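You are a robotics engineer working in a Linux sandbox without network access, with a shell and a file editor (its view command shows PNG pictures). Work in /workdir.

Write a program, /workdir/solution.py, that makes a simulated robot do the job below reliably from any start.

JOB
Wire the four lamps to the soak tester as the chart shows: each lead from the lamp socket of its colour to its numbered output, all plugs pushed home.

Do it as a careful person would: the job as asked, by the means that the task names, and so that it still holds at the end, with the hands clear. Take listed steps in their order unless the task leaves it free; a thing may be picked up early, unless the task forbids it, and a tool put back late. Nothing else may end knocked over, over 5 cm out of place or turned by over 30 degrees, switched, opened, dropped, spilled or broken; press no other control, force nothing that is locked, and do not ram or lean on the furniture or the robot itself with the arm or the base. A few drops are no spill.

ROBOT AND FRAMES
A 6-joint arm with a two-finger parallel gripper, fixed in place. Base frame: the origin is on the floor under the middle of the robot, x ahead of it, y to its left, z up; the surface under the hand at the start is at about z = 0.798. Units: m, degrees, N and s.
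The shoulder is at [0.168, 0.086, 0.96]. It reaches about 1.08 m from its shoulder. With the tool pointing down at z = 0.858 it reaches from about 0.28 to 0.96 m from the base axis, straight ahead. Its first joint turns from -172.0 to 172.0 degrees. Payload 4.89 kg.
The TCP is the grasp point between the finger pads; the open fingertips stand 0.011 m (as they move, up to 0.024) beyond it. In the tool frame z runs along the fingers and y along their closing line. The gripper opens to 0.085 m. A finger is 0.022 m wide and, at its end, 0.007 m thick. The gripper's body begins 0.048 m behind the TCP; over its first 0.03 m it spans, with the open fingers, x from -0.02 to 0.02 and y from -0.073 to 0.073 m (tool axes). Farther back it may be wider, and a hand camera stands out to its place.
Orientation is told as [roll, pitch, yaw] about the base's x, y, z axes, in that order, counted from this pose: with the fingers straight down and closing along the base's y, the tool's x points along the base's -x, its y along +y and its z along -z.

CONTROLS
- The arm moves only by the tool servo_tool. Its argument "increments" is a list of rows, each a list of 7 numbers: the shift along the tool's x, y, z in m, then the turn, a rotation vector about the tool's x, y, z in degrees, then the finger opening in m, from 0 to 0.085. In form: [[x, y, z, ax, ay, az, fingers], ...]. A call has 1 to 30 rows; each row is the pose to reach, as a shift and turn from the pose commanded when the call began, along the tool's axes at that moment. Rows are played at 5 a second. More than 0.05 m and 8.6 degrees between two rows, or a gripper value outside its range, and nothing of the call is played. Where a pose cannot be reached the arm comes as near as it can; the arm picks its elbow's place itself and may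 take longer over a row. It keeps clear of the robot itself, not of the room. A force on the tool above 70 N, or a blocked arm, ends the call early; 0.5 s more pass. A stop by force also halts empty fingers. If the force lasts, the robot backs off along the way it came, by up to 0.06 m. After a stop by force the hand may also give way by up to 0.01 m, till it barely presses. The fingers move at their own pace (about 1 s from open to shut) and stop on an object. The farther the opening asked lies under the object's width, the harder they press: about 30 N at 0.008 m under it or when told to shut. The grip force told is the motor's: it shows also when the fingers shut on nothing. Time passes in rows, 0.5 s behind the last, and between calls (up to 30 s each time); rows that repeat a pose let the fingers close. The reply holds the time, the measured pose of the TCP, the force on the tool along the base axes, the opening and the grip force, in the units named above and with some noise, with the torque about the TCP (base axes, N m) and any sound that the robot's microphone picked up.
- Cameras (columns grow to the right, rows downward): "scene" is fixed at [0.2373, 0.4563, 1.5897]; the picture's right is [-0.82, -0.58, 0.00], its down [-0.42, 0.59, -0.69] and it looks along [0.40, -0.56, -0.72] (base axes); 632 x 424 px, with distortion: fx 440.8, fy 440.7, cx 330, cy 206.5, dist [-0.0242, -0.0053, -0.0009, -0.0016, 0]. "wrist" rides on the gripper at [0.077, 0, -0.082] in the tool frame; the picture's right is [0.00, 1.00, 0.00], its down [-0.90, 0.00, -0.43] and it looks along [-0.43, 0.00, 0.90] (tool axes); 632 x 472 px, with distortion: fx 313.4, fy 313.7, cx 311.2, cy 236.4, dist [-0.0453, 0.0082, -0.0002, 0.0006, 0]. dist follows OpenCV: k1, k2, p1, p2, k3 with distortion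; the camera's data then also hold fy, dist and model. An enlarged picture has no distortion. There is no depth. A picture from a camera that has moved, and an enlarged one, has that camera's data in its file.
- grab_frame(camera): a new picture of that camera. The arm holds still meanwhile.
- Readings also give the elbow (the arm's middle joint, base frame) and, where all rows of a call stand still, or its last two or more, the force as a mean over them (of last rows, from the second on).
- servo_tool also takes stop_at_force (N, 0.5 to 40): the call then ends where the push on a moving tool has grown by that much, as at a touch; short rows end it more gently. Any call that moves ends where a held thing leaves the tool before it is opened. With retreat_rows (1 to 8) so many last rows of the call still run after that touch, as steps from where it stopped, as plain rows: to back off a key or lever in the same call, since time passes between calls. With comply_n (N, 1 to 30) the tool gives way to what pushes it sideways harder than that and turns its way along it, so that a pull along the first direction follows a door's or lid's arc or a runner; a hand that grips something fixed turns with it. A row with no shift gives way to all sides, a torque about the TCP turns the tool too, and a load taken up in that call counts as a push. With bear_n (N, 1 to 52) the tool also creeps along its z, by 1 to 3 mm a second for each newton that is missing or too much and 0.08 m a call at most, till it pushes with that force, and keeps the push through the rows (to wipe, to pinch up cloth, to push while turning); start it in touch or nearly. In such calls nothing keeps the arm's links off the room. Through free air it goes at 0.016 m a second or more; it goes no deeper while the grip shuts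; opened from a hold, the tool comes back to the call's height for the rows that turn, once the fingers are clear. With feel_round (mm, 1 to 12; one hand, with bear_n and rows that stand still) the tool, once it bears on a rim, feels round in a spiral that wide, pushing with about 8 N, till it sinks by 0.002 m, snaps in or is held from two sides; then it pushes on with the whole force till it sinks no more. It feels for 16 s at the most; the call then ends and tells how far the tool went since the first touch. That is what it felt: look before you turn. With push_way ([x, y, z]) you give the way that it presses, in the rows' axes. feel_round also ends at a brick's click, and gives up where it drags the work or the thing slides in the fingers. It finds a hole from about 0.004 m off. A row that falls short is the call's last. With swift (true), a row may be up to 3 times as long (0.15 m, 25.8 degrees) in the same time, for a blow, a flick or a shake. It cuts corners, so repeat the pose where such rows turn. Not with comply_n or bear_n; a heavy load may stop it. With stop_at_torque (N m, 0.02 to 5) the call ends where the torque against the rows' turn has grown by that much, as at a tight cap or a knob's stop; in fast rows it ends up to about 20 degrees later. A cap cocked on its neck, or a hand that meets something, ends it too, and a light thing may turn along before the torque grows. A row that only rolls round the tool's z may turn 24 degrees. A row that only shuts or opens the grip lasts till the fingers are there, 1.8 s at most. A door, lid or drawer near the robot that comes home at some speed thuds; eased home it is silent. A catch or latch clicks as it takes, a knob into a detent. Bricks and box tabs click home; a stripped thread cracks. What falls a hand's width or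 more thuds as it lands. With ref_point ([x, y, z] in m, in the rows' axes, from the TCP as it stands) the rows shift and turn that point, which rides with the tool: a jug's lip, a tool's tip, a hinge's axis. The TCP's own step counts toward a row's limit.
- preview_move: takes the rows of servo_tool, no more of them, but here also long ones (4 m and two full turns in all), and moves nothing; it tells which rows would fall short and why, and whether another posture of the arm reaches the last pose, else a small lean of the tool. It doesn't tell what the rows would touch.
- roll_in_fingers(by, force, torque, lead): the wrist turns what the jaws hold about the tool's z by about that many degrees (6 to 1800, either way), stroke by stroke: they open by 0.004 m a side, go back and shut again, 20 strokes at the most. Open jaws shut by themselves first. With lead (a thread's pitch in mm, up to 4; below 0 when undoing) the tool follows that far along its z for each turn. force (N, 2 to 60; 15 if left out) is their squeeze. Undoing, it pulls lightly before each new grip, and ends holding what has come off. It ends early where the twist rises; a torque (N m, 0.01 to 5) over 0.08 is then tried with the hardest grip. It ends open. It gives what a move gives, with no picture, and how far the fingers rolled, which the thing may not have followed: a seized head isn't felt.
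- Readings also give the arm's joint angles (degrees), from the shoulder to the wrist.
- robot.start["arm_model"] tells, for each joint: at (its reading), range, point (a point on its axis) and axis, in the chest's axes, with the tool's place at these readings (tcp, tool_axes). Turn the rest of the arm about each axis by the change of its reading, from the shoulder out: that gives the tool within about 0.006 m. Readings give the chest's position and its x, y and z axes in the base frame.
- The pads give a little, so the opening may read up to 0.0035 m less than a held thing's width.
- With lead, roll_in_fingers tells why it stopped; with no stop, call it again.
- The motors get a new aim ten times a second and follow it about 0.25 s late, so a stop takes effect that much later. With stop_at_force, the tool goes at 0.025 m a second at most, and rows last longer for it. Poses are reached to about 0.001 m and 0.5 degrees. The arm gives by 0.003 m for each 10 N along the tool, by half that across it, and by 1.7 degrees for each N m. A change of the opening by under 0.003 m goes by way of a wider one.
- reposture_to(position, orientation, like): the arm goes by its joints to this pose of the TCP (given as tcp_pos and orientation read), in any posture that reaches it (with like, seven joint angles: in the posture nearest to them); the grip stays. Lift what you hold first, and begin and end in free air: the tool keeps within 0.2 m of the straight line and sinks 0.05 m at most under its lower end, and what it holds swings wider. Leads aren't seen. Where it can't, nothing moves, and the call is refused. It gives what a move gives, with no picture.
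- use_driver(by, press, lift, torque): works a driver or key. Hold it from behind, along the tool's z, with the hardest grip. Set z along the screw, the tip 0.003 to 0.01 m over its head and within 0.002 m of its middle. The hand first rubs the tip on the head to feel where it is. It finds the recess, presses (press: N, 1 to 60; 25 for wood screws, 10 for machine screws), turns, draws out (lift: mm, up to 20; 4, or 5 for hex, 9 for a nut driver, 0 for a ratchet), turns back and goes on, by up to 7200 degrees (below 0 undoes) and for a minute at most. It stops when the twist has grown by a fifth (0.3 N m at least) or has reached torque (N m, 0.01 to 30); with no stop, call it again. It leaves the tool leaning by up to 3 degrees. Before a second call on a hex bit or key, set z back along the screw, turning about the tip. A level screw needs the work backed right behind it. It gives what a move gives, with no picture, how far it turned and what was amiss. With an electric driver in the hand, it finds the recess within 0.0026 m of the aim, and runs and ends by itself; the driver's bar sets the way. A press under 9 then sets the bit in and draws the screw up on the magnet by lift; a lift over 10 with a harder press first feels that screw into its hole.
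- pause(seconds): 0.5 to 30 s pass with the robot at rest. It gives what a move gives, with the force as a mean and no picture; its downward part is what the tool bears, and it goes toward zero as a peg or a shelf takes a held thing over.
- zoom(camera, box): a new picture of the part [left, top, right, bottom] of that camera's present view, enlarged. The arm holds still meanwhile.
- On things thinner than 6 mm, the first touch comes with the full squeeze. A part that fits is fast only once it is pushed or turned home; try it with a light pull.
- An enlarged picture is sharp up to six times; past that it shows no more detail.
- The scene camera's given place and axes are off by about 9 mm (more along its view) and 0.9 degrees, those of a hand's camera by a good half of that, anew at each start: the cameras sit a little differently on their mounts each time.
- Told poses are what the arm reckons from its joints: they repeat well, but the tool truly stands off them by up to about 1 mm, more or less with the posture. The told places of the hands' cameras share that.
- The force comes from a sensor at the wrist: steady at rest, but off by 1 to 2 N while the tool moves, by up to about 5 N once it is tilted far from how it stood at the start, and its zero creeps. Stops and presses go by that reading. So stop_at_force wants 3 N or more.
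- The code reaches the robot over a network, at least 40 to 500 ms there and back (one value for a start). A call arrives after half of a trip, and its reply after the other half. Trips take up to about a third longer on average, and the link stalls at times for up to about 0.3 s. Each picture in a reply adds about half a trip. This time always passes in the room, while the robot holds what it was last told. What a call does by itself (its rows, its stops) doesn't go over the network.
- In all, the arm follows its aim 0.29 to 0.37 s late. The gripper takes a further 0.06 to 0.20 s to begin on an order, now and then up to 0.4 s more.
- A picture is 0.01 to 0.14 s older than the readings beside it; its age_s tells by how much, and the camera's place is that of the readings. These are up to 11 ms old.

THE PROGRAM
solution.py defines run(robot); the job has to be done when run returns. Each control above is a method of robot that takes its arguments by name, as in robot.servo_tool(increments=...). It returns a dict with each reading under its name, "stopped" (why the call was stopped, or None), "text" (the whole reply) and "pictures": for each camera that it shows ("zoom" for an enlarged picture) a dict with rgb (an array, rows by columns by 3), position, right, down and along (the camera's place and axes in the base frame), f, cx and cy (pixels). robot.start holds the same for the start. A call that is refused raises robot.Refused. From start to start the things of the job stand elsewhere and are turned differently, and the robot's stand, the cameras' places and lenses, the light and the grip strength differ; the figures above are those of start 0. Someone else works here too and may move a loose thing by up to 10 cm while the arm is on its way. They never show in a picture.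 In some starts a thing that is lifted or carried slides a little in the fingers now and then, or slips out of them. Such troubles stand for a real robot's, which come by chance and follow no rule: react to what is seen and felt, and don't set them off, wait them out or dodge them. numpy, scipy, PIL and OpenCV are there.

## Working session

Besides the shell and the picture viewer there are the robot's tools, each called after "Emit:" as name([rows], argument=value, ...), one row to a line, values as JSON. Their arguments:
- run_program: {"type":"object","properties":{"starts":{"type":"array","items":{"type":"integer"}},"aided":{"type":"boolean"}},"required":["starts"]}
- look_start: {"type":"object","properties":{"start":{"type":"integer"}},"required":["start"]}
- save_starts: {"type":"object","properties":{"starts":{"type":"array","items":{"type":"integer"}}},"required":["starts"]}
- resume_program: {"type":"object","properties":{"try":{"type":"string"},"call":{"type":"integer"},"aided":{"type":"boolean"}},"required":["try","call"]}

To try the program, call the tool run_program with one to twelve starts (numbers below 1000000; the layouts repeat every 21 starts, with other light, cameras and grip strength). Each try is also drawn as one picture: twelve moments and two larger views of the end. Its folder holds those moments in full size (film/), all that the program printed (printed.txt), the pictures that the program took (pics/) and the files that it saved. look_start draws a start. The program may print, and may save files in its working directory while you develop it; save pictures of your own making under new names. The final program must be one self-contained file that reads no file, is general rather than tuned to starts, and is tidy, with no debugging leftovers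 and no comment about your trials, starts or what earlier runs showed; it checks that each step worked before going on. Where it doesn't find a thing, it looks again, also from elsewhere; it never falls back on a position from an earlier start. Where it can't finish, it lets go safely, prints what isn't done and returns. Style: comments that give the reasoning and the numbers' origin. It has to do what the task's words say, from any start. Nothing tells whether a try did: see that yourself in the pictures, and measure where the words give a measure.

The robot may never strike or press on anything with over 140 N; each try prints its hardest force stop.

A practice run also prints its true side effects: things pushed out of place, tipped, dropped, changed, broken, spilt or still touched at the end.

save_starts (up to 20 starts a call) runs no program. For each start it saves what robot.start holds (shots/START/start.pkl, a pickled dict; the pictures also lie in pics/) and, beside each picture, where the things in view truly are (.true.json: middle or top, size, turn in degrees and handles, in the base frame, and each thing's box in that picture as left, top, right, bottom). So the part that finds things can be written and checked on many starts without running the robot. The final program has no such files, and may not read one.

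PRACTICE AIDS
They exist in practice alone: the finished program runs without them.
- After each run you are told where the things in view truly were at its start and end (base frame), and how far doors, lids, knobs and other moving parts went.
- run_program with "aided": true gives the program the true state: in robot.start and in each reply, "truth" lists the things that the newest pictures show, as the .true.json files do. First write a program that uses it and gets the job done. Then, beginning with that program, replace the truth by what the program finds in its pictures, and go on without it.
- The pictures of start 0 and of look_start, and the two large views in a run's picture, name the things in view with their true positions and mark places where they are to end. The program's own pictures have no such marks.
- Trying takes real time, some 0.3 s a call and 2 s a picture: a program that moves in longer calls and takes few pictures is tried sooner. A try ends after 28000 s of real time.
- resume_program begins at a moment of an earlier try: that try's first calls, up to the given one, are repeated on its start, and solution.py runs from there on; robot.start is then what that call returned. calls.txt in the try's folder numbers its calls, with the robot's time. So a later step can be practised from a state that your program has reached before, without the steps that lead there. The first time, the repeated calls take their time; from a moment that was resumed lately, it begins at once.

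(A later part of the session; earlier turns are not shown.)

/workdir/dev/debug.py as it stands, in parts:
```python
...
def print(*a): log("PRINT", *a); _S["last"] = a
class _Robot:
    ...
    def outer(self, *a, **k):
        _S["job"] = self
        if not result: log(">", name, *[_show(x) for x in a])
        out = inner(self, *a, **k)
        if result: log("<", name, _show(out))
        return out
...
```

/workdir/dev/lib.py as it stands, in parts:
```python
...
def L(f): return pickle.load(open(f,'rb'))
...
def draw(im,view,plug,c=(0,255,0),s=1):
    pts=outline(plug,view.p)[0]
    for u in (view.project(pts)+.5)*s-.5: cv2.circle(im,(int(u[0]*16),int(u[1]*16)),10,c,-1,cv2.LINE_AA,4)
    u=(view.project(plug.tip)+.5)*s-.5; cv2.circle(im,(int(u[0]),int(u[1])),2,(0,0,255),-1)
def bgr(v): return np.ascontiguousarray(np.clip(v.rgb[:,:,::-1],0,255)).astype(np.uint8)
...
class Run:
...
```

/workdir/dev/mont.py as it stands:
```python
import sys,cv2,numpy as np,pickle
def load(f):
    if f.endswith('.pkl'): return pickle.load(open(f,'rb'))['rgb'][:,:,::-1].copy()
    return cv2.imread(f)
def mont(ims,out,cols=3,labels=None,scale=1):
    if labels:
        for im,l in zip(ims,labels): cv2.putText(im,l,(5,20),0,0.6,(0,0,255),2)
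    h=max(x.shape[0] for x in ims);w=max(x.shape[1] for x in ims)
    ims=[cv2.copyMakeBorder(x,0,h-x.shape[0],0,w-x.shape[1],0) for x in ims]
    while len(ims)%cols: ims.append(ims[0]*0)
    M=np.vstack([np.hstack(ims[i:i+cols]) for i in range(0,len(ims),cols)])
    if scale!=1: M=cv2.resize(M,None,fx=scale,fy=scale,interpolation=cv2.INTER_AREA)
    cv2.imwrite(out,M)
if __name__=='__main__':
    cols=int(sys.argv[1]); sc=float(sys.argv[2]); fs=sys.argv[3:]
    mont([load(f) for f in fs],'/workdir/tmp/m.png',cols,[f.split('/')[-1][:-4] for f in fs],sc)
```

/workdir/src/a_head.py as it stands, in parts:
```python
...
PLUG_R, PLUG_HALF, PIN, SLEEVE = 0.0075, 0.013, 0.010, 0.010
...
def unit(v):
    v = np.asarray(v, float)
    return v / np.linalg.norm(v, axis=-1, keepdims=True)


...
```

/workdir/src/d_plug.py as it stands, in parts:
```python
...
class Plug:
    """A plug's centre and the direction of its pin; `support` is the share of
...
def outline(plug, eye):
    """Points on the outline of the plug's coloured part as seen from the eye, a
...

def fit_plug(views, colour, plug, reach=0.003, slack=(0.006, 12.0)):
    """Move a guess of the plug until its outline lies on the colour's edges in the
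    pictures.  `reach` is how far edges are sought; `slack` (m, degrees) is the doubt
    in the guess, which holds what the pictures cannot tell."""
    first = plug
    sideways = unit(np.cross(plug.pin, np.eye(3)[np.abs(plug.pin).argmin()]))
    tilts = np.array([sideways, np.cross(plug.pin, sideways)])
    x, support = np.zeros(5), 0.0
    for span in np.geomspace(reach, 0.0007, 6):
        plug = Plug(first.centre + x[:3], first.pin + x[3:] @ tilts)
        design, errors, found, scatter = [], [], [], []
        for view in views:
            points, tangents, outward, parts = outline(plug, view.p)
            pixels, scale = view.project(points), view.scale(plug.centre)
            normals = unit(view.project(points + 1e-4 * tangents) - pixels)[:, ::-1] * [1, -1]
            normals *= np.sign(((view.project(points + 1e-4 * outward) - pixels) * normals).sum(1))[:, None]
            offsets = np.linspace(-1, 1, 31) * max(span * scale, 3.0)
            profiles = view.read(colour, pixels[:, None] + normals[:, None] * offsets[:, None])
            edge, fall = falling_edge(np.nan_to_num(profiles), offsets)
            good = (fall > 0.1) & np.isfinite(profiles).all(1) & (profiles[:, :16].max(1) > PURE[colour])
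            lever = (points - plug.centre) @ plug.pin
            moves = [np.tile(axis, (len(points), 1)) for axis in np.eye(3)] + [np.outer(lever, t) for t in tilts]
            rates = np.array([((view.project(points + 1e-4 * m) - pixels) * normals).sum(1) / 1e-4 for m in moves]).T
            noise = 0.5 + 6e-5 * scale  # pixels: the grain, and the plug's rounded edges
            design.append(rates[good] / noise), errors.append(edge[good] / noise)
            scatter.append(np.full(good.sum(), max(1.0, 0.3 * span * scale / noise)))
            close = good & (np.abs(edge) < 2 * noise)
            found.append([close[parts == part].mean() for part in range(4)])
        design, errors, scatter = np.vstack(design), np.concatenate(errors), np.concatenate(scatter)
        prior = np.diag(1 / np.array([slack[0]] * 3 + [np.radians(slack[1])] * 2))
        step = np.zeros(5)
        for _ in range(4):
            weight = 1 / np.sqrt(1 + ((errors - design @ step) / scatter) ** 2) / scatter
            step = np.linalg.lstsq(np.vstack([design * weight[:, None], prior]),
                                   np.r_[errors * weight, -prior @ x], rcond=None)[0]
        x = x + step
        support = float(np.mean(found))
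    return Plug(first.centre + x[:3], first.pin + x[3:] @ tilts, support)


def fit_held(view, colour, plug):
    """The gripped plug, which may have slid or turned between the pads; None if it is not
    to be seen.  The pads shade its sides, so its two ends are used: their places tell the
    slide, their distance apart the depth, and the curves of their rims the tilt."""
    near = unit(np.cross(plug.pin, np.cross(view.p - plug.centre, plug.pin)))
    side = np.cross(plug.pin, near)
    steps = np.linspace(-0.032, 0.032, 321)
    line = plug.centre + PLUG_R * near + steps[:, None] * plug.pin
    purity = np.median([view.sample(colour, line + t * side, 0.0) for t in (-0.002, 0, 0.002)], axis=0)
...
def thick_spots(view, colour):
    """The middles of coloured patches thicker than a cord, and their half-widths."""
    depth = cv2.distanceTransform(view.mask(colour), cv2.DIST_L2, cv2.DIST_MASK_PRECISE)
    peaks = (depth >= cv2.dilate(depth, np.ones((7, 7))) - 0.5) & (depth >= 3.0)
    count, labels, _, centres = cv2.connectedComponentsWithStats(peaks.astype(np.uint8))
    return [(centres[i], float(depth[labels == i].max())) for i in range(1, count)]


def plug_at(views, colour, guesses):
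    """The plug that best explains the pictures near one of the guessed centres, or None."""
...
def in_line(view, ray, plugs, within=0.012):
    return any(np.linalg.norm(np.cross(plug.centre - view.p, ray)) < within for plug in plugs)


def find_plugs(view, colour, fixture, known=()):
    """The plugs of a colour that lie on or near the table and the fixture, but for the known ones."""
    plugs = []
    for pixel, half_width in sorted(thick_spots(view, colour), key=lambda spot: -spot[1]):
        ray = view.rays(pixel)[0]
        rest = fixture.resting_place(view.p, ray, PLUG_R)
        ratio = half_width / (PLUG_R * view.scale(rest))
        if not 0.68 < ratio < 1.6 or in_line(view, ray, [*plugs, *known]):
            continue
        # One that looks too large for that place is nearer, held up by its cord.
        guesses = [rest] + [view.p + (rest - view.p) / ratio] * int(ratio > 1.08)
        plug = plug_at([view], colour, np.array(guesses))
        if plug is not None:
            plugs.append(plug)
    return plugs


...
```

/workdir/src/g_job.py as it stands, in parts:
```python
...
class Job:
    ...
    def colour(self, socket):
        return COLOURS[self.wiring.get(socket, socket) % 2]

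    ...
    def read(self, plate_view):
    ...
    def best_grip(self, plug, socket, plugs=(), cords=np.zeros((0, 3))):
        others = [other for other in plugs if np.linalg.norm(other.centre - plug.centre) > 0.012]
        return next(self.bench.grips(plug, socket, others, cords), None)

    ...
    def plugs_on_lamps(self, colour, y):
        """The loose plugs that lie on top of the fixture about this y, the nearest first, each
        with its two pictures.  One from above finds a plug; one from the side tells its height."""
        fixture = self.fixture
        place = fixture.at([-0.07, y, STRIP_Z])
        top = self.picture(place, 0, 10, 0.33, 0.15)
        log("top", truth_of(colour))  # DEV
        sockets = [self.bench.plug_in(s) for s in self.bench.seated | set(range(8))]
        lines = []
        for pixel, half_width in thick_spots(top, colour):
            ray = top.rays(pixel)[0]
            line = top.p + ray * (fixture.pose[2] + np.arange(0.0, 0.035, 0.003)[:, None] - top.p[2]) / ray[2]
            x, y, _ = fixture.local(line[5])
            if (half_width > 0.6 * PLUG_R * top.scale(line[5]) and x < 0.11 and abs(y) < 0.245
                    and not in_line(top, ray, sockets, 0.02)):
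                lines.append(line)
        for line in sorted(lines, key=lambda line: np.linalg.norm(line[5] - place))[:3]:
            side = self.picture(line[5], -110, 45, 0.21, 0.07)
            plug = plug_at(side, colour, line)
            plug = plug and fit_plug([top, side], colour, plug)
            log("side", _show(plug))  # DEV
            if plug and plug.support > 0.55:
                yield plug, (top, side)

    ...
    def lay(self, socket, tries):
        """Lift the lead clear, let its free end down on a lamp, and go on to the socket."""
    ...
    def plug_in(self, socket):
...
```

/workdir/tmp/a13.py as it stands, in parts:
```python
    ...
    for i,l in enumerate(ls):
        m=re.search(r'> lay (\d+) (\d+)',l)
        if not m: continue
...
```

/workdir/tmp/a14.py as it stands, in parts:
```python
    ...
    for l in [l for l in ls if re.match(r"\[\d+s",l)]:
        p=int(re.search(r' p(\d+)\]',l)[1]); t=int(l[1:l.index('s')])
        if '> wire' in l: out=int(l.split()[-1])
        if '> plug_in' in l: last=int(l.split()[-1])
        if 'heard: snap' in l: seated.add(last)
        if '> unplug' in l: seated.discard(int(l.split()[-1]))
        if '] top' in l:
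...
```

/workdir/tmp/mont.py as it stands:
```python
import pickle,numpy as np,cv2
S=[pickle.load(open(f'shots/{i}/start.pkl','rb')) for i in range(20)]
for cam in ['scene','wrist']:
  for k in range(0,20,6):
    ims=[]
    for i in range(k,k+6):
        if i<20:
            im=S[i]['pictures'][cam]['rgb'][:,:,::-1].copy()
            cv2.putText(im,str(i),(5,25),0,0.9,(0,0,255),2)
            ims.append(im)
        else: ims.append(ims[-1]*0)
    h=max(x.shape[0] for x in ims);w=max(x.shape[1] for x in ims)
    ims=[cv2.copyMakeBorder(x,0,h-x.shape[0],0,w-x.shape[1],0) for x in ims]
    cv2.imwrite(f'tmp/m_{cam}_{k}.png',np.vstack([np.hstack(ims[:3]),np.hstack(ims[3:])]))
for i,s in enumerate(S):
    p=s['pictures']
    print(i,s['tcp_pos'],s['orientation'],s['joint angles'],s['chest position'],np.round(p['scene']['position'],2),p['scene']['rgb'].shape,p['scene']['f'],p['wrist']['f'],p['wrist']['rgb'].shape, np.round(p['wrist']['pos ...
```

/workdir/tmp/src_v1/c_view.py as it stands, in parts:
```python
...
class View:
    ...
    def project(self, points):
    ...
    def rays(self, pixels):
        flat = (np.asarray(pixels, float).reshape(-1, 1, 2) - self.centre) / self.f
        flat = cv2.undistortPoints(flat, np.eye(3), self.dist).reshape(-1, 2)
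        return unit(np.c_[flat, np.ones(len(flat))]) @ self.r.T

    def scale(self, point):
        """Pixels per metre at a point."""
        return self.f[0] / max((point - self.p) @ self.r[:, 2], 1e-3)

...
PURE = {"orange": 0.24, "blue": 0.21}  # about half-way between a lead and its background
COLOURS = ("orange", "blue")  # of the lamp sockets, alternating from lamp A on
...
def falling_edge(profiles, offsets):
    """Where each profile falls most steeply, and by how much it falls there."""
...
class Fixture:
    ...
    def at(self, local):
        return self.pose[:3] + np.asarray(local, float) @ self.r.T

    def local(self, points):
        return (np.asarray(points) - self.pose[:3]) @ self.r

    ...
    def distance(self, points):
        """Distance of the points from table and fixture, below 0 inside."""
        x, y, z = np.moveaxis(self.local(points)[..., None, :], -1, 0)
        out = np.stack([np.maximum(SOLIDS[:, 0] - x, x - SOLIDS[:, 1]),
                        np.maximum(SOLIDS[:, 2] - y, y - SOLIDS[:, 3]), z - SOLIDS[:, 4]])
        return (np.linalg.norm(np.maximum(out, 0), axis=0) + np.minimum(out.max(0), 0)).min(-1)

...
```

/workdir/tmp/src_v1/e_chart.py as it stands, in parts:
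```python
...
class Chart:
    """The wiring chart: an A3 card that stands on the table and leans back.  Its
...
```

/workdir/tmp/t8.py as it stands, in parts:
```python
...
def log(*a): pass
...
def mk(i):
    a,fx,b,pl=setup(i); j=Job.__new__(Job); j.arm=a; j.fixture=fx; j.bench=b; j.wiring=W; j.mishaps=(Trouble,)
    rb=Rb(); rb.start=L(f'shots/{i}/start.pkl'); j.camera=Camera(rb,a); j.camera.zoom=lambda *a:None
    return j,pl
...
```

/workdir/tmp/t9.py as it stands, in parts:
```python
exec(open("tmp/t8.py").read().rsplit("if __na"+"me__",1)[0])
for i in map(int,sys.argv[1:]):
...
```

```bash
cd /workdir && cat > tmp/a16.py <<'E'
exec(open('dev/lib.py').read())
res=L('tmp/res0.pkl')+L('tmp/res1.pkl'); ims=[]
for a in sys.argv[1:]:
    run,n=a.split(':')
    c,p,tr,e=[x for x in res if x[0]['run']=='019_start'+run and x[0]['top']==int(n)][0]
    r=Run(c['run']); pl=Plug(r.fx.at(p[0]),r.fx.r@p[1])
    for v in (r.p(c['top']),r.p(c['sides'][0][0])):
        u=v.project(pl.centre); h=int(0.03*v.scale(pl.centre)); s=220/h
        im=cv2.resize(bgr(v),None,fx=s,fy=s,interpolation=cv2.INTER_CUBIC); draw(im,v,pl,s=s)
        im=cv2.copyMakeBorder(im,220,220,220,220,0); x,y=(u*s).astype(int); ims.append(im[y:y+440,x:x+440])
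mont(ims,'tmp/m.png',4,None,1)
E
python3 tmp/a16.py 10:31 15:122 11:100 4:34
```

```text
(no output)
```

View /workdir/tmp/m.png

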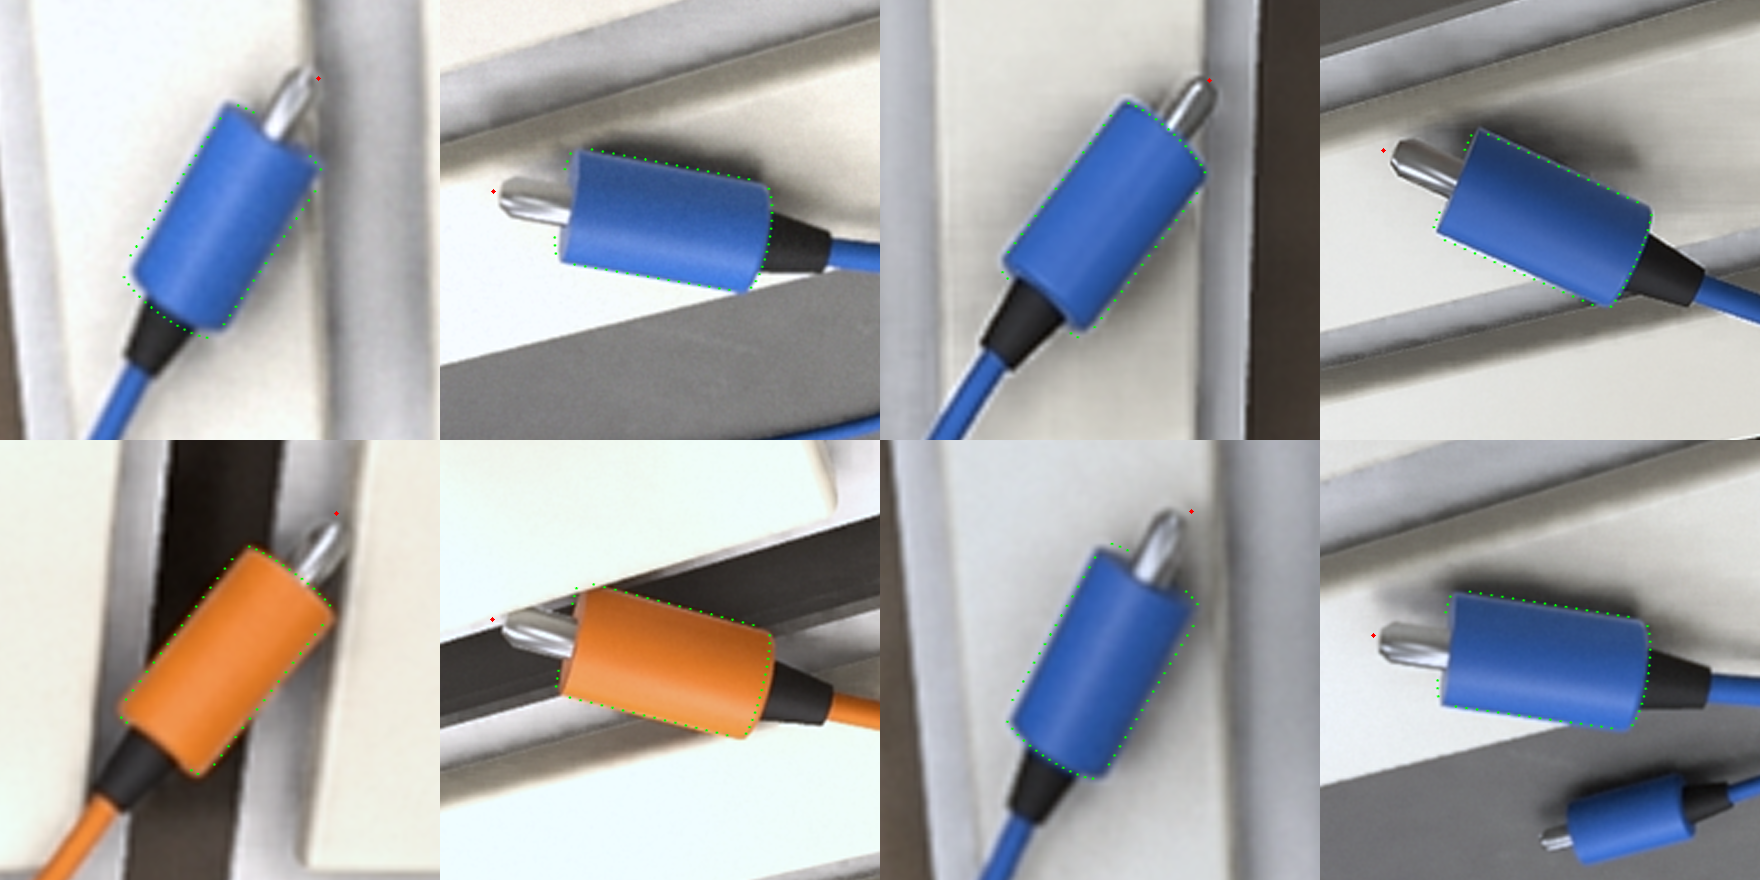

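```bash
cd /workdir && python3 - <<'E'
p='src/d_plug.py'; s=open(p).read()
a=s.index('def fit_plug('); b=s.index('def fit_held')
s=s[:a]+'''def fit_plug(views, colour, plug, reach=0.003, slack=(0.006, 12.0)):
    """Move a guess of the plug until its outline lies on the colour's edges in the
    pictures.  `reach` is how far edges are sought; `slack` (m, degrees) is the doubt
    in the guess, which holds what the pictures cannot tell."""
    first = plug
    sideways = unit(np.cross(plug.pin, np.eye(3)[np.abs(plug.pin).argmin()]))
    tilts = np.array([sideways, np.cross(plug.pin, sideways)])
    # A white lamp behind the plug eats into its outline by up to 0.5 mm.  That is fitted
    # for each picture, unless there is only one: then the plug's size tells its distance.
    doubts = [slack[0]] * 3 + [np.radians(slack[1])] * 2 + [5e-4 if len(views) > 1 else 1e-6] * len(views)
    prior, x = np.diag(1 / np.array(doubts)), np.zeros(len(doubts))
    for span in np.geomspace(reach, 0.0007, 6):
        plug = Plug(first.centre + x[:3], first.pin + x[3:5] @ tilts)
        design, errors, found, scatter = [], [], [], []
        for view, own in zip(views, np.eye(len(views))):
            points, tangents, outward, parts = outline(plug, view.p)
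            pixels, scale = view.project(points), view.scale(plug.centre)
            normals = unit(view.project(points + 1e-4 * tangents) - pixels)[:, ::-1] * [1, -1]
            normals *= np.sign(((view.project(points + 1e-4 * outward) - pixels) * normals).sum(1))[:, None]
            offsets = np.linspace(-1, 1, 31) * max(span * scale, 3.0)
            profiles = view.read(colour, pixels[:, None] + normals[:, None] * (offsets + x[5:] @ own * scale)[:, None])
            edge, fall = falling_edge(np.nan_to_num(profiles), offsets)
            good = (fall > 0.1) & np.isfinite(profiles).all(1) & (profiles[:, :16].max(1) > PURE[colour])
            lever = (points - plug.centre) @ plug.pin
            moves = [np.tile(axis, (len(points), 1)) for axis in np.eye(3)] + [np.outer(lever, t) for t in tilts]
            rates = np.array([((view.project(points + 1e-4 * m) - pixels) * normals).sum(1) / 1e-4 for m in moves]).T
            rates = np.c_[rates, np.tile(own * scale, (len(points), 1))]
            noise = 0.5 + 6e-5 * scale  # pixels: the grain, and the plug's rounded edges
            design.append(rates[good] / noise), errors.append(edge[good] / noise)
            scatter.append(np.full(good.sum(), max(1.0, 0.3 * span * scale / noise)))
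            close = good & (np.abs(edge) < 2 * noise)
            found.append([close[parts == part].mean() for part in range(4)])
        design, errors, scatter = np.vstack(design), np.concatenate(errors), np.concatenate(scatter)
        step = np.zeros(len(x))
        for _ in range(4):
            weight = 1 / np.sqrt(1 + ((errors - design @ step) / scatter) ** 2) / scatter
            step = np.linalg.lstsq(np.vstack([design * weight[:, None], prior]),
                                   np.r_[errors * weight, -prior @ x], rcond=None)[0]
        x = x + step
    return Plug(first.centre + x[:3], first.pin + x[3:5] @ tilts, float(np.mean(found)))


'''+s[b:]
open(p,'w').write(s)
E
(python3 tmp/a15.py 0 > tmp/o1.txt &  python3 tmp/a15.py 1 > tmp/o2.txt; wait); cat tmp/o1.txt tmp/o2.txt | sed 's/array//g' | cut -c1-200; python3 tmp/a16.py 10:31 15:122 11:100 4:34
```

```text
019_start0 145 8 None (([-0.09 , -0.176,  0.019]), 199, 90) None [-0.0791 -0.1671  0.015 ]
019_start1 79 9 None None None [-0.0823  0.1209  0.015 ]
019_start1 92 9 None None None [-0.0421  0.207   0.015 ]
019_start10 35 14 (([-0.1056, -0.1566,  0.0177]), ([-0.7763,  0.6301, -0.0161]), 0.57) (([-0.107, -0.157,  0.02 ]), 321, 90) [ 1.3827  0.3509 -2.2784] [-0.1058 -0.1565  0.015 ]
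019_start10 77 12 None None None [-0.0869 -0.0937  0.015 ]
019_start10 87 12 (([-0.0758, -0.09  ,  0.0242]), ([-0.4945,  0.6892, -0.5297]), 0.63) None None [-0.0756 -0.0902  0.015 ]
019_start10 100 11 (([-0.1002,  0.0264,  0.0183]), ([-0.7572,  0.6531,  0.0082]), 0.64) (([-0.101,  0.027,  0.02 ]), 319, 90) [ 0.8398 -0.5936 -1.7023] [-0.1003  0.0267  0.015 ]
019_start11 53 13 (([-0.1056, -0.0813,  0.0173]), ([-0.7892,  0.6134, -0.0309]), 0.64) (([-0.105, -0.081,  0.019]), 142, 90) [-0.5756 -0.2884 -1.6674] [-0.1049 -0.0818  0.015 ]
019_start15 80 9 None None None [-0.1006  0.122   0.015 ]
019_start15 126 8 None None None [-0.0418  0.2448  0.015 ]
019_start17 74 10 None None None [-0.0834  0.0058  0.015 ]
019_start17 95 9 None None None [-0.1611  0.2426  0.015 ]
019_start17 123 9 None None None [-0.1609  0.2426  0.015 ]
019_start17 151 9 None None None [-0.1612  0.2428  0.015 ]
019_start3 122 10 None (([-0.032,  0.083, -0.025]), 37, 27) None [-0.04    0.0923  0.015 ]
019_start4 59 12 (([-0.1183, -0.0636,  0.0201]), ([-0.798 ,  0.251 ,  0.5479]), 0.61) (([-0.118, -0.064,  0.019]), 165, 90) [-0.3452  0.4383  1.1404] [-0.1121 -0.0657  0.015 ]
019_start4 128 9 (([-0.0627, -0.0033,  0.0082]), ([-0.7089,  0.2816, -0.6467]), 0.7) (([-0.041,  0.034, -0.028]), 81, 43) [-21.6998 -37.303   36.2141] [-0.0643  0.      0.015 ]
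111 [2.5919 4.3779 4.227 ] 0.13628077507019043
019_start0 55 13 None (([-0.025, -0.095,  0.008]), 51, 91) None [-0.0297 -0.0966  0.015 ]
019_start1 86 9 None None None [-0.0874  0.1208  0.015 ]
019_start10 104 11 (([-0.0958,  0.1164,  0.01  ]), ([-0.7628,  0.3759, -0.5261]), 0.64) (([-0.097,  0.116,  0.011]), 40, 63) [ 1.2114  0.3797 -1.0287] [-0.0957  0.1151  0.015 ]
019_start15 113 8 None None None [-0.0446  0.24    0.015 ]
019_start15 122 8 (([-0.1107,  0.2107,  0.0213]), ([-0.7443,  0.6303, -0.2205]), 0.62) None None [-0.1114  0.2115  0.015 ]
019_start16 100 12 None None None [-0.0927 -0.1174  0.015 ]
019_start17 109 9 None None None [-0.1607  0.2422  0.015 ]
019_start17 137 9 None None None [-0.1609  0.2425  0.015 ]
019_start17 165 9 None None None [-0.1608  0.2424  0.015 ]
019_start4 42 13 None None None [ 0.0325 -0.1569  0.015 ]
019_start9 82 11 None (([-0.091,  0.001, -0.033]), 357, 58) None [-0.0933  0.0029  0.015 ]
110 [0.8228 0.7806 0.8639] 0.14307594299316406
```

View /workdir/tmp/m.png

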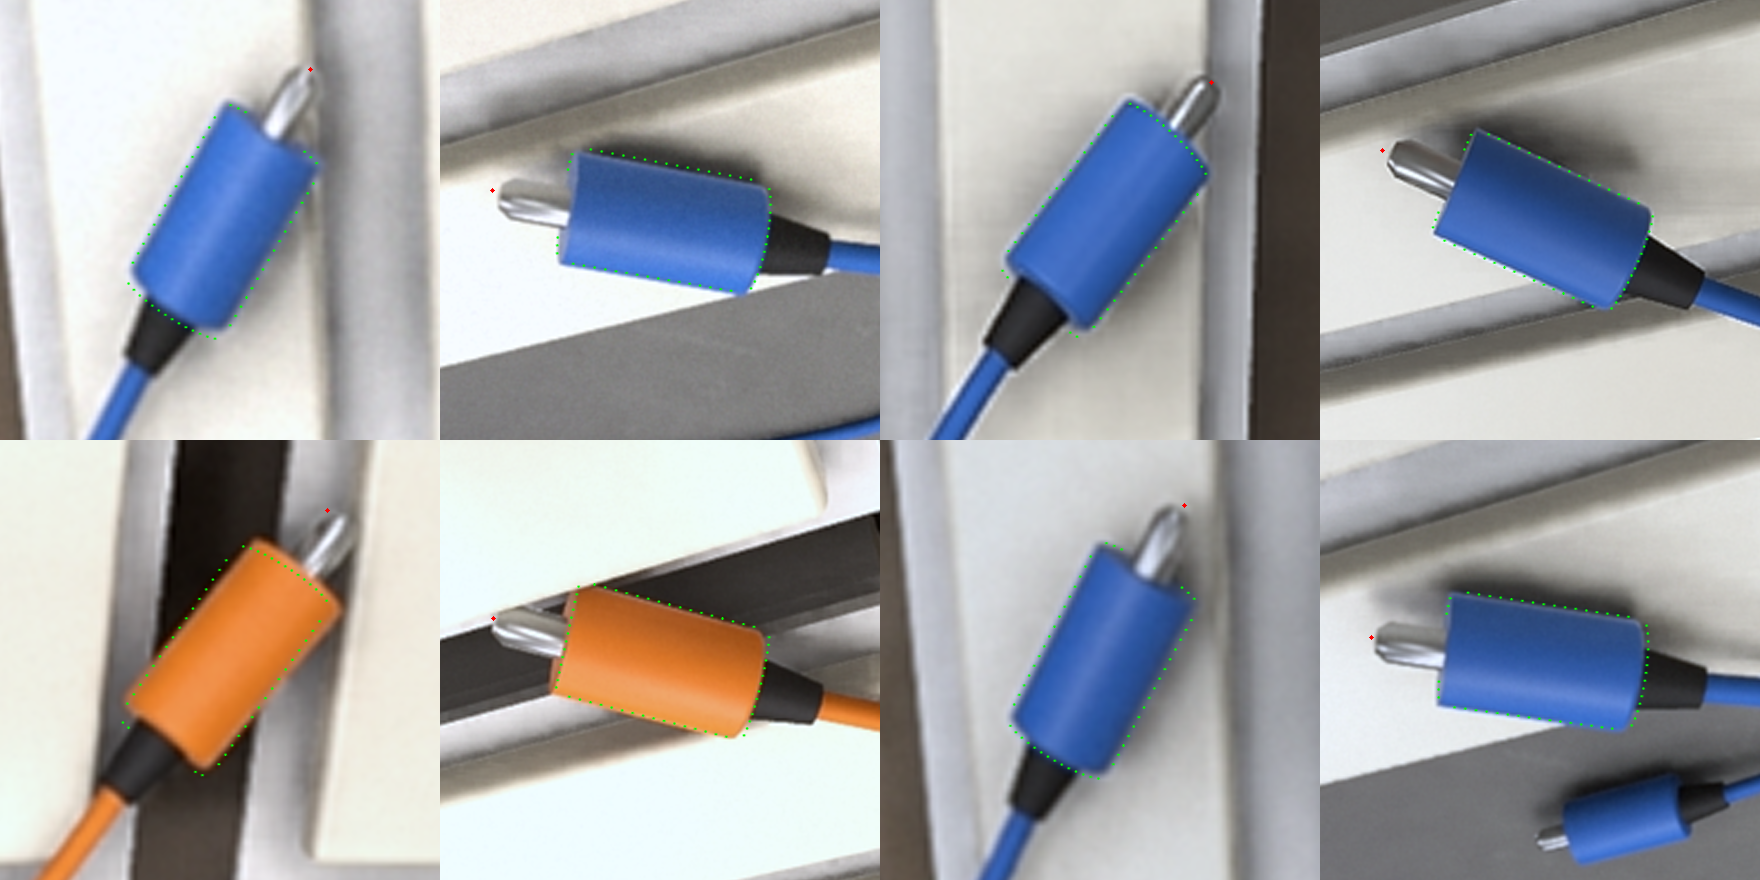

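```bash
cd /workdir && python3 - <<'E'
p='src/d_plug.py'; s=open(p).read()
s=s.replace('''    # A white lamp behind the plug eats into its outline by up to 0.5 mm.  That is fitted
    # for each picture, unless there is only one: then the plug's size tells its distance.
    doubts = [slack[0]] * 3 + [np.radians(slack[1])] * 2 + [5e-4 if len(views) > 1 else 1e-6] * len(views)
''','''    # Pictures from different postures disagree by up to 1 mm, and a white lamp eats into the
    # outline.  So each may shift and widen it a little, unless it is the only one.
    own_doubts = [SH, SH, WI] if len(views) > 1 else [1e-6] * 3
    doubts = [slack[0]] * 3 + [np.radians(slack[1])] * 2 + own_doubts * len(views)
''')
s=s.replace('''            profiles = view.read(colour, pixels[:, None] + normals[:, None] * (offsets + x[5:] @ own * scale)[:, None])
''','''            own_rates = np.kron(own, np.c_[normals, np.ones(len(normals))]) * scale
            steps = (own_rates @ x[5:])[:, None] + offsets
            profiles = view.read(colour, pixels[:, None] + normals[:, None] * steps[..., None])
''')
s=s.replace("rates = np.c_[rates, np.tile(own * scale, (len(points), 1))]","rates = np.c_[rates, own_rates]")
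open(p,'w').write(s)
E
cat > tmp/a17.py <<'E'
exec(open('dev/lib.py').read())
SH,WI=float(sys.argv[1])*1e-3,float(sys.argv[2])*1e-3
W={10:0, 8:1, 9:2, 12:3, 11:4, 14:5, 15:6, 13:7}
res=[x for x in L('tmp/res0.pkl')+L('tmp/res1.pkl') if x[2] is not None and x[2][0][2]>0][::1]
R={}; out=[]
for c,_,tr,_ in res:
    r=R.setdefault(c['run'],None) or Run(c['run']); R[c['run']]=r; fx=r.fx
    top=r.p(c['top']); side=r.p(c['sides'][0][0]); colour=COLOURS[W[c['out']]%2]
    pixel=min(thick_spots(top,colour),key=lambda s:np.linalg.norm(s[0]-top.project(fx.at(tr[0]))))[0]
    ray=top.rays(pixel)[0]; line=top.p+ray*(fx.pose[2]+np.arange(0.0,0.035,0.003)[:,None]-top.p[2])/ray[2]
    p=plug_at([top,side],colour,line)
    if p is None: print('none',c['run'],c['top']); continue
    d=p.pin@fx.r; et=abs(np.degrees(np.arcsin(d[2])))-abs(90-tr[2]); ey=(np.degrees(np.arctan2(d[1],d[0]))-tr[1]+90)%180-90 if abs(tr[2]-90)<2 else np.nan
    out.append([*(fx.local(p.centre)-tr[0])*1e3,et,ey,p.support])
    if abs(et)>7 or abs(ey)>7: print(c['run'],c['top'],np.round(out[-1],1),tr[2])
out=np.array(out); print(sys.argv[1:],len(out),'mean',np.nanmean(out,0).round(2),'sd',np.nanstd(out,0).round(2),'supp5%',np.percentile(out[:,5],5).round(2))
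E
(python3 tmp/a17.py 0.5 0.001 > tmp/o1.txt &  python3 tmp/a17.py 0.5 0.3 > tmp/o2.txt; wait); cat tmp/o1.txt tmp/o2.txt
```

```text
019_start11 114 [ 0.4  0.  -0.8  9.   nan  0.6] 79
019_start3 20 [1.3 1.8 0.8 8.4 nan 0.6] 82
019_start10 96 [ 0.4  1.3 -0.3 -8.1  nan  0.7] 76
019_start3 18 [1.  0.9 0.9 8.7 nan 0.6] 79
019_start3 25 [1.3 1.8 0.9 8.  nan 0.6] 82
['0.5', '0.001'] 153 mean [-0.22  0.19 -1.09  2.4   0.02  0.76] sd [0.88 0.96 1.27 2.45 2.02 0.08] supp5% 0.62
none 019_start0 55
['0.5', '0.3'] 152 mean [-0.22  0.69 -0.25  1.12  0.18  0.85] sd [0.87 0.79 0.83 1.63 0.49 0.08] supp5% 0.73
```

```bash
cd /workdir && sed -i 's/own_doubts = \[SH, SH, WI\]/own_doubts = [5e-4, 5e-4, 3e-4]/' src/d_plug.py && python3 - <<'E'
p='src/g_job.py'; s=open(p).read()
s=s.replace('''            plug = plug_at(side, colour, line)
            plug = plug and fit_plug([top, side], colour, plug)
''','''            plug = plug_at([top, side], colour, line)
''').replace("if plug and plug.support > 0.55:","if plug is not None:")
open(p,'w').write(s)
E
cat > tmp/a18.py <<'E'
exec(open("tmp/t8.py").read().rsplit("if __na"+"me__",1)[0])
rows=[]
for f in sorted(glob.glob(f'runs/{sys.argv[2]}_start*/log.txt'))[int(sys.argv[1])::2]:
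    ls=[l for l in open(f).read().splitlines() if re.match(r'\[\d+s',l)]; d=f.split('/')[1]; st=int(d.split('start')[1])
    r=Run(d); j,_=mk(st); fx=j.fixture=j.bench.fixture=r.fx; j.bench.chart=Chart(fx,[.15,0,0]); lay=None; seated=set()
    for i,l in enumerate(ls):
        p=int(re.search(r' p(\d+)\]',l)[1]); t=int(l[1:l.index('s')])
        if t>2500: break
        m=re.search(r'> lay (\d+) (\d+)',l)
        if m: lay=(int(m[1]),int(m[2])%6,'unplug' not in ' '.join(ls[max(0,i-6):i]))
        if '> plug_in' in l: last=int(l.split()[-1])
        if 'heard: snap' in l: seated.add(last)
        if '> unplug' in l: seated.discard(int(l.split()[-1]))
        if 'PRINT' in l: lay=None
        if '] top' in l and lay:
            out=lay[0]; colour=j.colour(out); top=r.p(p); plug=None; j.bench.seated=set(seated)
            sockets=[j.bench.plug_in(s) for s in seated|set(range(8))]; lines=[]
            for pixel,hw in thick_spots(top,colour):
                ray=top.rays(pixel)[0]; line=top.p+ray*(fx.pose[2]+np.arange(0.0,0.035,0.003)[:,None]-top.p[2])/ray[2]
                if hw>.6*PLUG_R*top.scale(line[5]) and not in_line(top,ray,sockets,.02): lines.append((line,hw/PLUG_R/top.scale(line[5])))
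            if '] side' in ls[i+1]:
                side=r.p(p+1); line=min(lines,key=lambda l:np.linalg.norm(side.project(l[0][5])-side.size/2))[0]
                plug=plug_at([top,side],colour,line)
            g=plug and j.best_grip(plug,W[out])
            spot=max(lines,key=lambda l:l[1],default=None)
            rows.append((*lay,st,p,plug and (fx.local(plug.centre),plug.pin@fx.r),g and g.cost,spot and (fx.local(spot[0][5]),round(spot[1],2)))); lay=None
pickle.dump(rows,open(f'tmp/land{sys.argv[1]}.pkl','wb'))
E
(python3 tmp/a18.py 0 019 & python3 tmp/a18.py 1 019; wait); cat > tmp/a19.py <<'E'
exec(open('dev/lib.py').read())
np.set_printoptions(precision=3)
from collections import defaultdict
rows=L('tmp/land0.pkl')+L('tmp/land1.pkl')
t=defaultdict(lambda:[0,0])
for r in rows: t[r[0],r[1],r[2]][0]+=r[6] is not None; t[r[0],r[1],r[2]][1]+=1
for o in range(15,7,-1): print(o,' '.join(f"{'F' if fr else 'R'}{k}:{t[o,k,fr][0]}/{t[o,k,fr][1]}" for fr in (True,False) for k in range(6) if t[o,k,fr][1]))
for r in sorted(rows,key=lambda r:(-r[0],-r[2],r[1])):
    if r[2] and r[1]==0: print(r[0],r[1],'F' if r[2] else 'R',f's{r[3]}:{r[4]}',*(r[5] or ('spot',*(r[7] or ()))),'---' if r[6] is None else round(r[6],1))
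E
python3 tmp/a19.py
```

```text
15 F0:3/12 R1:9/9 R2:4/5 R3:2/2
14 F0:6/12 R1:6/7 R2:5/6 R3:5/5 R4:1/1 R5:1/1
13 F0:8/12 F2:1/1 R0:1/1 R1:11/11 R2:6/6 R3:2/2 R4:1/1 R5:1/1
12 F0:10/12 R1:4/4 R2:2/3 R3:2/2 R4:1/1
11 F0:4/10 F1:1/1 F2:1/1 R0:1/1 R1:4/5 R2:2/3 R3:2/2 R4:1/2 R5:1/2
10 F0:10/12 F1:1/1 R1:5/6 R2:2/5 R3:3/3 R4:1/1
9 F0:3/7 R1:3/4 R2:0/1 R3:1/1
8 F0:6/6 F5:0/1 R0:4/5 R1:9/10 R2:1/10 R3:5/9 R4:6/6 R5:0/4
15 0 F s0:12 [-0.063 -0.208  0.019] [-0.646  0.763  0.016] 1.5
15 0 F s10:11 spot [-0.072 -0.288  0.015] 0.87 ---
15 0 F s13:11 spot [-0.071 -0.284  0.015] 0.87 ---
15 0 F s16:11 [-0.078 -0.204  0.019] [-0.679  0.734 -0.013] 0.0
15 0 F s19:12 [-0.06  -0.212  0.019] [-0.638  0.769  0.021] 1.5
15 0 F s4:11 spot [-0.043 -0.295  0.015] 0.9 ---
15 0 F s1:12 spot [-0.043 -0.277  0.015] 0.9 ---
15 0 F s11:11 spot [-0.045 -0.266  0.015] 0.86 ---
15 0 F s15:12 spot [-0.041 -0.297  0.015] 0.86 ---
15 0 F s17:11 spot [-0.036 -0.306  0.015] 0.86 ---
15 0 F s3:11 spot [-0.053 -0.274  0.015] 0.89 ---
15 0 F s9:11 spot [-0.085 -0.286  0.015] 0.89 ---
14 0 F s0:21 [-0.112 -0.208  0.02 ] [-0.934  0.357 -0.001] 0.0
14 0 F s10:27 spot [ 0.074 -0.35   0.015] 0.96 ---
14 0 F s13:22 spot [-0.066 -0.35   0.015] 0.97 ---
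14 0 F s16:19 [-0.095 -0.226  0.017] [-0.956  0.295  0.003] 0.6
14 0 F s19:20 [-0.127 -0.187  0.019] [-0.94   0.337 -0.05 ] 0.0
14 0 F s4:30 spot [ 0.108 -0.357  0.015] 0.98 ---
14 0 F s1:27 [-0.128 -0.178  0.019] [-0.905  0.425 -0.001] 0.0
14 0 F s11:26 [-0.108 -0.197  0.017] [-0.888  0.46   0.011] 1.4
14 0 F s15:24 spot [ 0.053 -0.336  0.015] 0.94 ---
14 0 F s17:22 [-0.117 -0.194  0.019] [-0.925  0.381 -0.005] 0.0
14 0 F s3:39 spot [-0.044 -0.3    0.015] 1.17 ---
14 0 F s9:30 spot [-0.051 -0.296  0.015] 1.1 ---
13 0 F s0:29 [-0.115 -0.095  0.021] [-0.829  0.543 -0.131] 0.0
13 0 F s10:48 [-0.121 -0.061  0.02 ] [-0.753  0.651 -0.089] 0.0
13 0 F s13:54 [-0.083 -0.081  0.018] [-0.775  0.632  0.002] 0.7
13 0 F s16:28 [-0.122 -0.122  0.007] [-0.874  0.181 -0.452] ---
13 0 F s19:28 [-0.134 -0.066  0.021] [-0.842  0.484 -0.238] 0.0
13 0 F s4:42 spot [ 0.108 -0.349  0.015] 1.56 ---
13 0 F s1:37 [-0.121 -0.067  0.022] [-0.779  0.56  -0.283] 0.0
13 0 F s11:53 [-0.105 -0.081  0.018] [-0.788  0.616 -0.008] 0.7
13 0 F s15:40 spot [ 0.052 -0.328  0.015] 1.18 ---
13 0 F s17:34 [-0.123 -0.056  0.021] [-0.778  0.59  -0.213] 0.0
13 0 F s3:60 spot ---
13 0 F s9:50 [-0.113 -0.074  0.022] [-0.711  0.638 -0.296] 0.0
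12 0 F s0:64 [-0.087 -0.106  0.018] [-0.871  0.488  0.053] 0.6
12 0 F s10:69 [-0.118 -0.058  0.019] [-0.947  0.322  0.008] 0.0
12 0 F s13:63 [-0.103 -0.065  0.019] [-0.968  0.225 -0.112] 0.0
12 0 F s16:100 spot [-0.091 -0.209  0.015] 1.12 ---
12 0 F s19:40 [-0.118 -0.057  0.019] [-0.946  0.323  0.006] 0.0
12 0 F s4:59 [-0.119 -0.064  0.018] [-0.97   0.244 -0.005] 0.7
12 0 F s1:50 [-0.114 -0.076  0.018] [-0.994  0.108 -0.016] 0.6
12 0 F s11:73 [-0.122 -0.096  0.021] [-0.956  0.186 -0.226] 0.0
12 0 F s15:52 [-0.112 -0.08   0.02 ] [-0.995  0.073 -0.068] 0.0
12 0 F s17:51 [-0.106 -0.003  0.009] [-0.895  0.372 -0.248] ---
12 0 F s3:77 [-0.108 -0.077  0.019] [-0.996  0.095 -0.004] 0.0
12 0 F s9:74 [-0.108 -0.072  0.018] [-0.99   0.138 -0.01 ] 0.7
11 0 F s0:73 [-0.115 -0.001  0.008] [-0.927  0.113 -0.358] ---
11 0 F s10:96 [-0.104 -0.003  0.009] [-0.869  0.42  -0.262] ---
11 0 F s13:71 [-0.107  0.026  0.018] [-0.753  0.658 -0.011] 0.0
11 0 F s16:119 [-0.115 -0.     0.004] [-0.928  0.015 -0.371] ---
11 0 F s19:48 [-0.116 -0.001  0.007] [-0.909  0.122 -0.398] ---
11 0 F s1:59 [-0.115 -0.001  0.007] [-0.935  0.147 -0.324] ---
11 0 F s15:62 [-0.103  0.052  0.019] [-0.663  0.749 -0.007] 0.0
11 0 F s17:66 [-0.107  0.027  0.019] [-0.781  0.625  0.001] 0.0
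11 0 F s3:114 [-0.095  0.042  0.02 ] [-0.722  0.686 -0.093] 0.0
11 0 F s9:82 spot [-0.093  0.003  0.015] 0.76 ---
10 0 F s0:84 [-0.098  0.117  0.009] [-0.896  0.375 -0.237] ---
10 0 F s10:116 [-0.099  0.048  0.018] [-0.992  0.128 -0.017] 0.7
10 0 F s13:83 [-0.118  0.029  0.021] [-0.955 -0.002 -0.297] 0.0
10 0 F s16:133 [-0.102  0.045  0.018] [-0.996  0.089 -0.005] 0.6
10 0 F s16:179 [-0.066  0.092  0.018] [-0.998 -0.062 -0.006] 0.6
10 0 F s19:58 [-0.089  0.07   0.019] [-0.924  0.383 -0.002] 0.0
10 0 F s4:104 [-0.074  0.068  0.021] [-0.88   0.405 -0.249] 0.0
10 0 F s1:70 [-0.086  0.055  0.019] [-0.959  0.285  0.002] 0.0
10 0 F s11:155 [-0.111  0.062  0.021] [-0.844  0.401 -0.357] 0.0
10 0 F s15:71 [-0.126  0.031  0.022] [-0.936  0.229 -0.266] 0.0
10 0 F s17:74 spot [-0.162  0.238  0.015] 0.99 ---
10 0 F s9:96 [-0.096  0.046  0.018] [-0.993  0.116 -0.017] 0.0
9 0 F s0:111 [-0.099  0.117  0.01 ] [-0.873  0.434 -0.222] ---
9 0 F s13:91 [-0.102  0.157  0.018] [-0.731  0.683 -0.013] 0.0
9 0 F s19:67 [-0.089  0.17   0.018] [-0.63   0.777 -0.011] 0.0
9 0 F s1:79 spot [-0.085  0.121  0.015] 0.92 ---
9 0 F s15:80 spot [-0.101  0.122  0.015] 0.83 ---
9 0 F s3:165 [-0.091  0.166  0.018] [-0.707  0.706  0.023] 0.7
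9 0 F s9:106 [-0.088  0.117  0.009] [-0.857  0.385 -0.344] ---
8 0 F s13:104 [-0.112  0.213  0.019] [-0.747  0.657 -0.101] 0.0
8 0 F s19:75 [-0.107  0.157  0.02 ] [-0.91   0.401 -0.102] 0.0
8 0 F s1:106 [-0.102  0.167  0.019] [-0.879  0.477 -0.006] 0.0
8 0 F s15:95 [-0.132  0.188  0.021] [-0.929  0.303 -0.212] 0.0
8 0 F s3:173 [-0.12   0.179  0.021] [-0.889  0.397 -0.228] 0.0
8 0 F s9:120 [-0.122  0.186  0.021] [-0.906  0.416 -0.075] 0.0
```

```bash
cd /workdir && cat > dev/ev.sh <<'E'
#!/bin/bash
# ev.sh run from to : condensed events
awk -v a=$2 -v b=$3 '{t=substr($1,2)+0; if ($1 ~ /^\[[0-9]+s$/ && t>=a && t<=b) print}' /workdir/runs/$1/log.txt | grep -vE "$4] push|] ring|] table|> take|heard: snap$|] inspect|< hanging" | sed -E 's/ +/ /g; s/\[ /[/g; s/ \]/]/g; s/held=[^)]*\] /sl/; s/Plug//g; s/TRUE //g; s/\(the readings.*//' | cut -c1-${5:-170}
E
chmod +x dev/ev.sh; grep -nE "STOP|thud" runs/019_start11/log.txt | cut -c1-110 | head -20; dev/ev.sh 019_start11 780 1500 "] held|] closed|] side|"
```

```text
271:[1068s c530 p80] SOUND heard: thud, thud
282:[1114s c556 p87] STOP stopped in row 4: the force on the tool passed its limit at 70 N (the readings are f
586:[2390s c1200 p182] STOP stopped in row 8: the force on the tool passed its limit at 70 N (the readings are
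628:[2568s c1302 p207] STOP stopped in row 4: the force on the tool passed its limit at 70 N (the readings are
690:[2875s c1483 p259] STOP stopped in row 5: the force on the tool passed its limit at 70 N (the readings are
693:[2878s c1486 p259] STOP stopped in row 3: the force on the tool passed its limit at 70 N (the readings are
989:[4372s c2364 p522] STOP stopped in row 3: the force on the tool passed its limit at 70 N (the readings are
1232:[5454s c2966 p664] SOUND heard: pop, thud
1346:[5974s c3256 p736] STOP stopped in row 4: the force on the tool passed its limit at 70 N (the readings ar
1451:[6455s c3541 p813] STOP stopped in row 5: the force on the tool passed its limit at 70 N (the readings ar
1523:[6806s c3744 p869] STOP stopped in row 6: the force on the tool passed its limit at 70 N (the readings ar
1582:[7094s c3913 p916] STOP stopped in row 5: the force on the tool passed its limit at 70 N (the readings ar
1624:[7298s c4033 p951] STOP stopped in row 5: the force on the tool passed its limit at 70 N (the readings ar
1718:[7762s c4307 p1032] STOP stopped in row 5: the held thing left the tool; the commanded pose is now the me
[799s c400 p61] top ['c=[-0.084 -0.061 0.019] yaw=128 tilt=90']
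[804s c403 p62] PRINT Output 6: the free end cannot be gripped where it lies.
[811s c407 p62] > unplug 13
[822s c413 p62] SOUND heard: pop
[822s c413 p62] > lay 13 3
[848s c421 p63] > plug_in 13
[868s c434 p65] top ['c=[-0.083 -0.078 0.019] yaw=141 tilt=90']
[874s c437 p66] > pick Grip(c=[-0.083 -0.078 0.018] pin=[-0.732 0.677 0.082] cost=1.4 sl40) 7 .
[880s c440 p67] pick sees (c=[-0.084 -0.077 0.018] pin=[-0.775 0.632 0.] s=0.75) ['c=[-0.083 -0.078 0.019] yaw=141 tilt=90']
[891s c445 p67] > plug_in 7
[907s c455 p68] > wire 12
[912s c458 p69] > pick Grip(c=[-0.081 -0.285 -0.049] pin=[-0.994 0.108 0.] cost=1.6 sl43) 12
[918s c461 p70] pick sees (c=[-0.082 -0.287 -0.049] pin=[-0.998 -0.067 0.] s=0.86) ['c=[-0.08 -0.286 -0.047] yaw=4 tilt=90']
[924s c464 p70] > lay 12 0
[952s c472 p71] > plug_in 12
[970s c484 p73] top ['c=[-0.121 -0.096 0.022] yaw=347 tilt=75']
[976s c487 p74] > pick Grip(c=[-0.122 -0.096 0.021] pin=[-0.953 0.256 -0.161] cost=0.0 sl40) 3 .
[982s c490 p75] pick sees (c=[-0.122 -0.096 0.021] pin=[-0.959 0.182 -0.218] s=0.75) ['c=[-0.121 -0.096 0.022] yaw=167 tilt=75']
[993s c495 p75] > plug_in 3
[1009s c505 p76] > wire 11
[1014s c508 p77] > pick Grip(c=[-0.185 0.286 -0.049] pin=[-0.988 -0.153 0.] cost=1.6 sl43) 11
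[1021s c511 p78] pick sees (c=[-0.185 0.287 -0.046] pin=[-0.973 0.015 -0.23] s=0.93) ['c=[-0.184 0.286 -0.047] yaw=178 tilt=90']
[1027s c514 p78] > lay 11 0
[1055s c522 p79] > plug_in 11
[1056s c524 p80] PRINT Output 4: the plug sits badly in the fingers.
[1059s c525 p80] > set_down
[1068s c530 p80] SOUND heard: thud, thud
[1068s c530 p80] > fetch_from_lamps 11
[1072s c533 p81] top ['c=[-0.485 -0.041 -0.787] yaw=284 tilt=90', 'c=[-0.244 0.022 -0.787] yaw=168 tilt=90']
[1076s c536 p82] top ['c=[-0.485 -0.041 -0.787] yaw=284 tilt=90', 'c=[-0.244 0.022 -0.787] yaw=168 tilt=90']
[1076s c536 p82] > lay_out orange [0.545 -0.09 0.806]
[1085s c542 p84] cords 15 4
[1085s c542 p84] > lay_out orange [0.545 -0.33 0.806]
[1095s c548 p86] cords 73 8
[1104s c552 p87] > pinch [0.773 -0.509 0.762] [[-0.999 0.044 -0.]
[1114s c556 p87] STOP stopped in row 4: the force on the tool passed its limit at 70 N 
[1114s c556 p87] PRINT Output 4: a move ended early: stopped in row 4: the force on the tool passed its limit at 70 N 
[1119s c560 p87] > fetch_from_lamps 11
[1123s c563 p88] top ['c=[-0.485 -0.041 -0.787] yaw=284 tilt=90', 'c=[-0.244 0.022 -0.787] yaw=168 tilt=90']
[1127s c566 p89] top ['c=[-0.485 -0.041 -0.787] yaw=284 tilt=90', 'c=[-0.244 0.022 -0.787] yaw=168 tilt=90']
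[1127s c566 p89] > lay_out orange [0.545 -0.09 0.806]
[1136s c572 p91] cords 20 4
[1136s c572 p91] > lay_out orange [0.545 -0.33 0.806]
[1146s c578 p93] cords 74 6
[1155s c582 p94] > pinch [0.76 -0.474 0.812] [[-0.363 0.932 -0.]
[1203s c602 p95] > pick Grip(c=[-0.097 0.397 -0.049] pin=[-0.989 -0.149 0.] cost=0.0 sl40) 11
[1210s c605 p96] pick sees (c=[-0.099 0.397 -0.049] pin=[-0.99 -0.139 0.] s=0.98) ['c=[-0.097 0.397 -0.048] yaw=8 tilt=90']
[1216s c608 p96] > lay 11 2
[1243s c616 p97] > plug_in 11
[1265s c630 p100] top ['c=[-0.485 -0.041 -0.787] yaw=284 tilt=90', 'c=[-0.244 0.022 -0.787] yaw=168 tilt=90', 'c=[-0.08 0.121 0.011] yaw=120 tilt=87']
[1276s c639 p103] PRINT Output 4: the free end cannot be gripped where it lies.
[1283s c643 p103] > unplug 11
[1293s c649 p103] SOUND heard: pop
[1293s c649 p103] > lay 11 3
[1320s c657 p104] > plug_in 11
[1339s c669 p106] top ['c=[-0.485 -0.041 -0.787] yaw=284 tilt=90', 'c=[-0.244 0.022 -0.787] yaw=168 tilt=90', 'c=[-0.076 0.085 0.02] yaw=349 tilt=85']
[1344s c672 p107] PRINT Output 4: the free end cannot be gripped where it lies.
[1351s c676 p107] > unplug 11
[1362s c682 p107] SOUND heard: pop
[1362s c682 p107] > lay 11 4
[1388s c690 p108] > plug_in 11
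[1407s c702 p110] top ['c=[-0.485 -0.041 -0.787] yaw=284 tilt=90', 'c=[-0.244 0.022 -0.787] yaw=168 tilt=90', 'c=[-0.118 0.056 0.023] yaw=351 tilt=68']
[1413s c705 p111] PRINT Output 4: the free end cannot be gripped where it lies.
[1419s c709 p111] > unplug 11
[1430s c715 p111] SOUND heard: pop
[1430s c715 p111] > lay 11 5
[1456s c723 p112] > plug_in 11
[1475s c735 p114] top ['c=[-0.485 -0.041 -0.787] yaw=284 tilt=90', 'c=[-0.244 0.022 -0.787] yaw=168 tilt=90', 'c=[-0.088 0.117 0.009] yaw=62 tilt=79']
[1484s c741 p116] > nudge (c=[-0.087 0.118 0.009] pin=[-0.469 0.815 0.341] s=0.56) [. .] 11
[1484s c741 p116] cords 24 4
[1484s c741 p116] > pinch [0.59 -0.11 0.829] [[-0.88 0.474 -0.]
```

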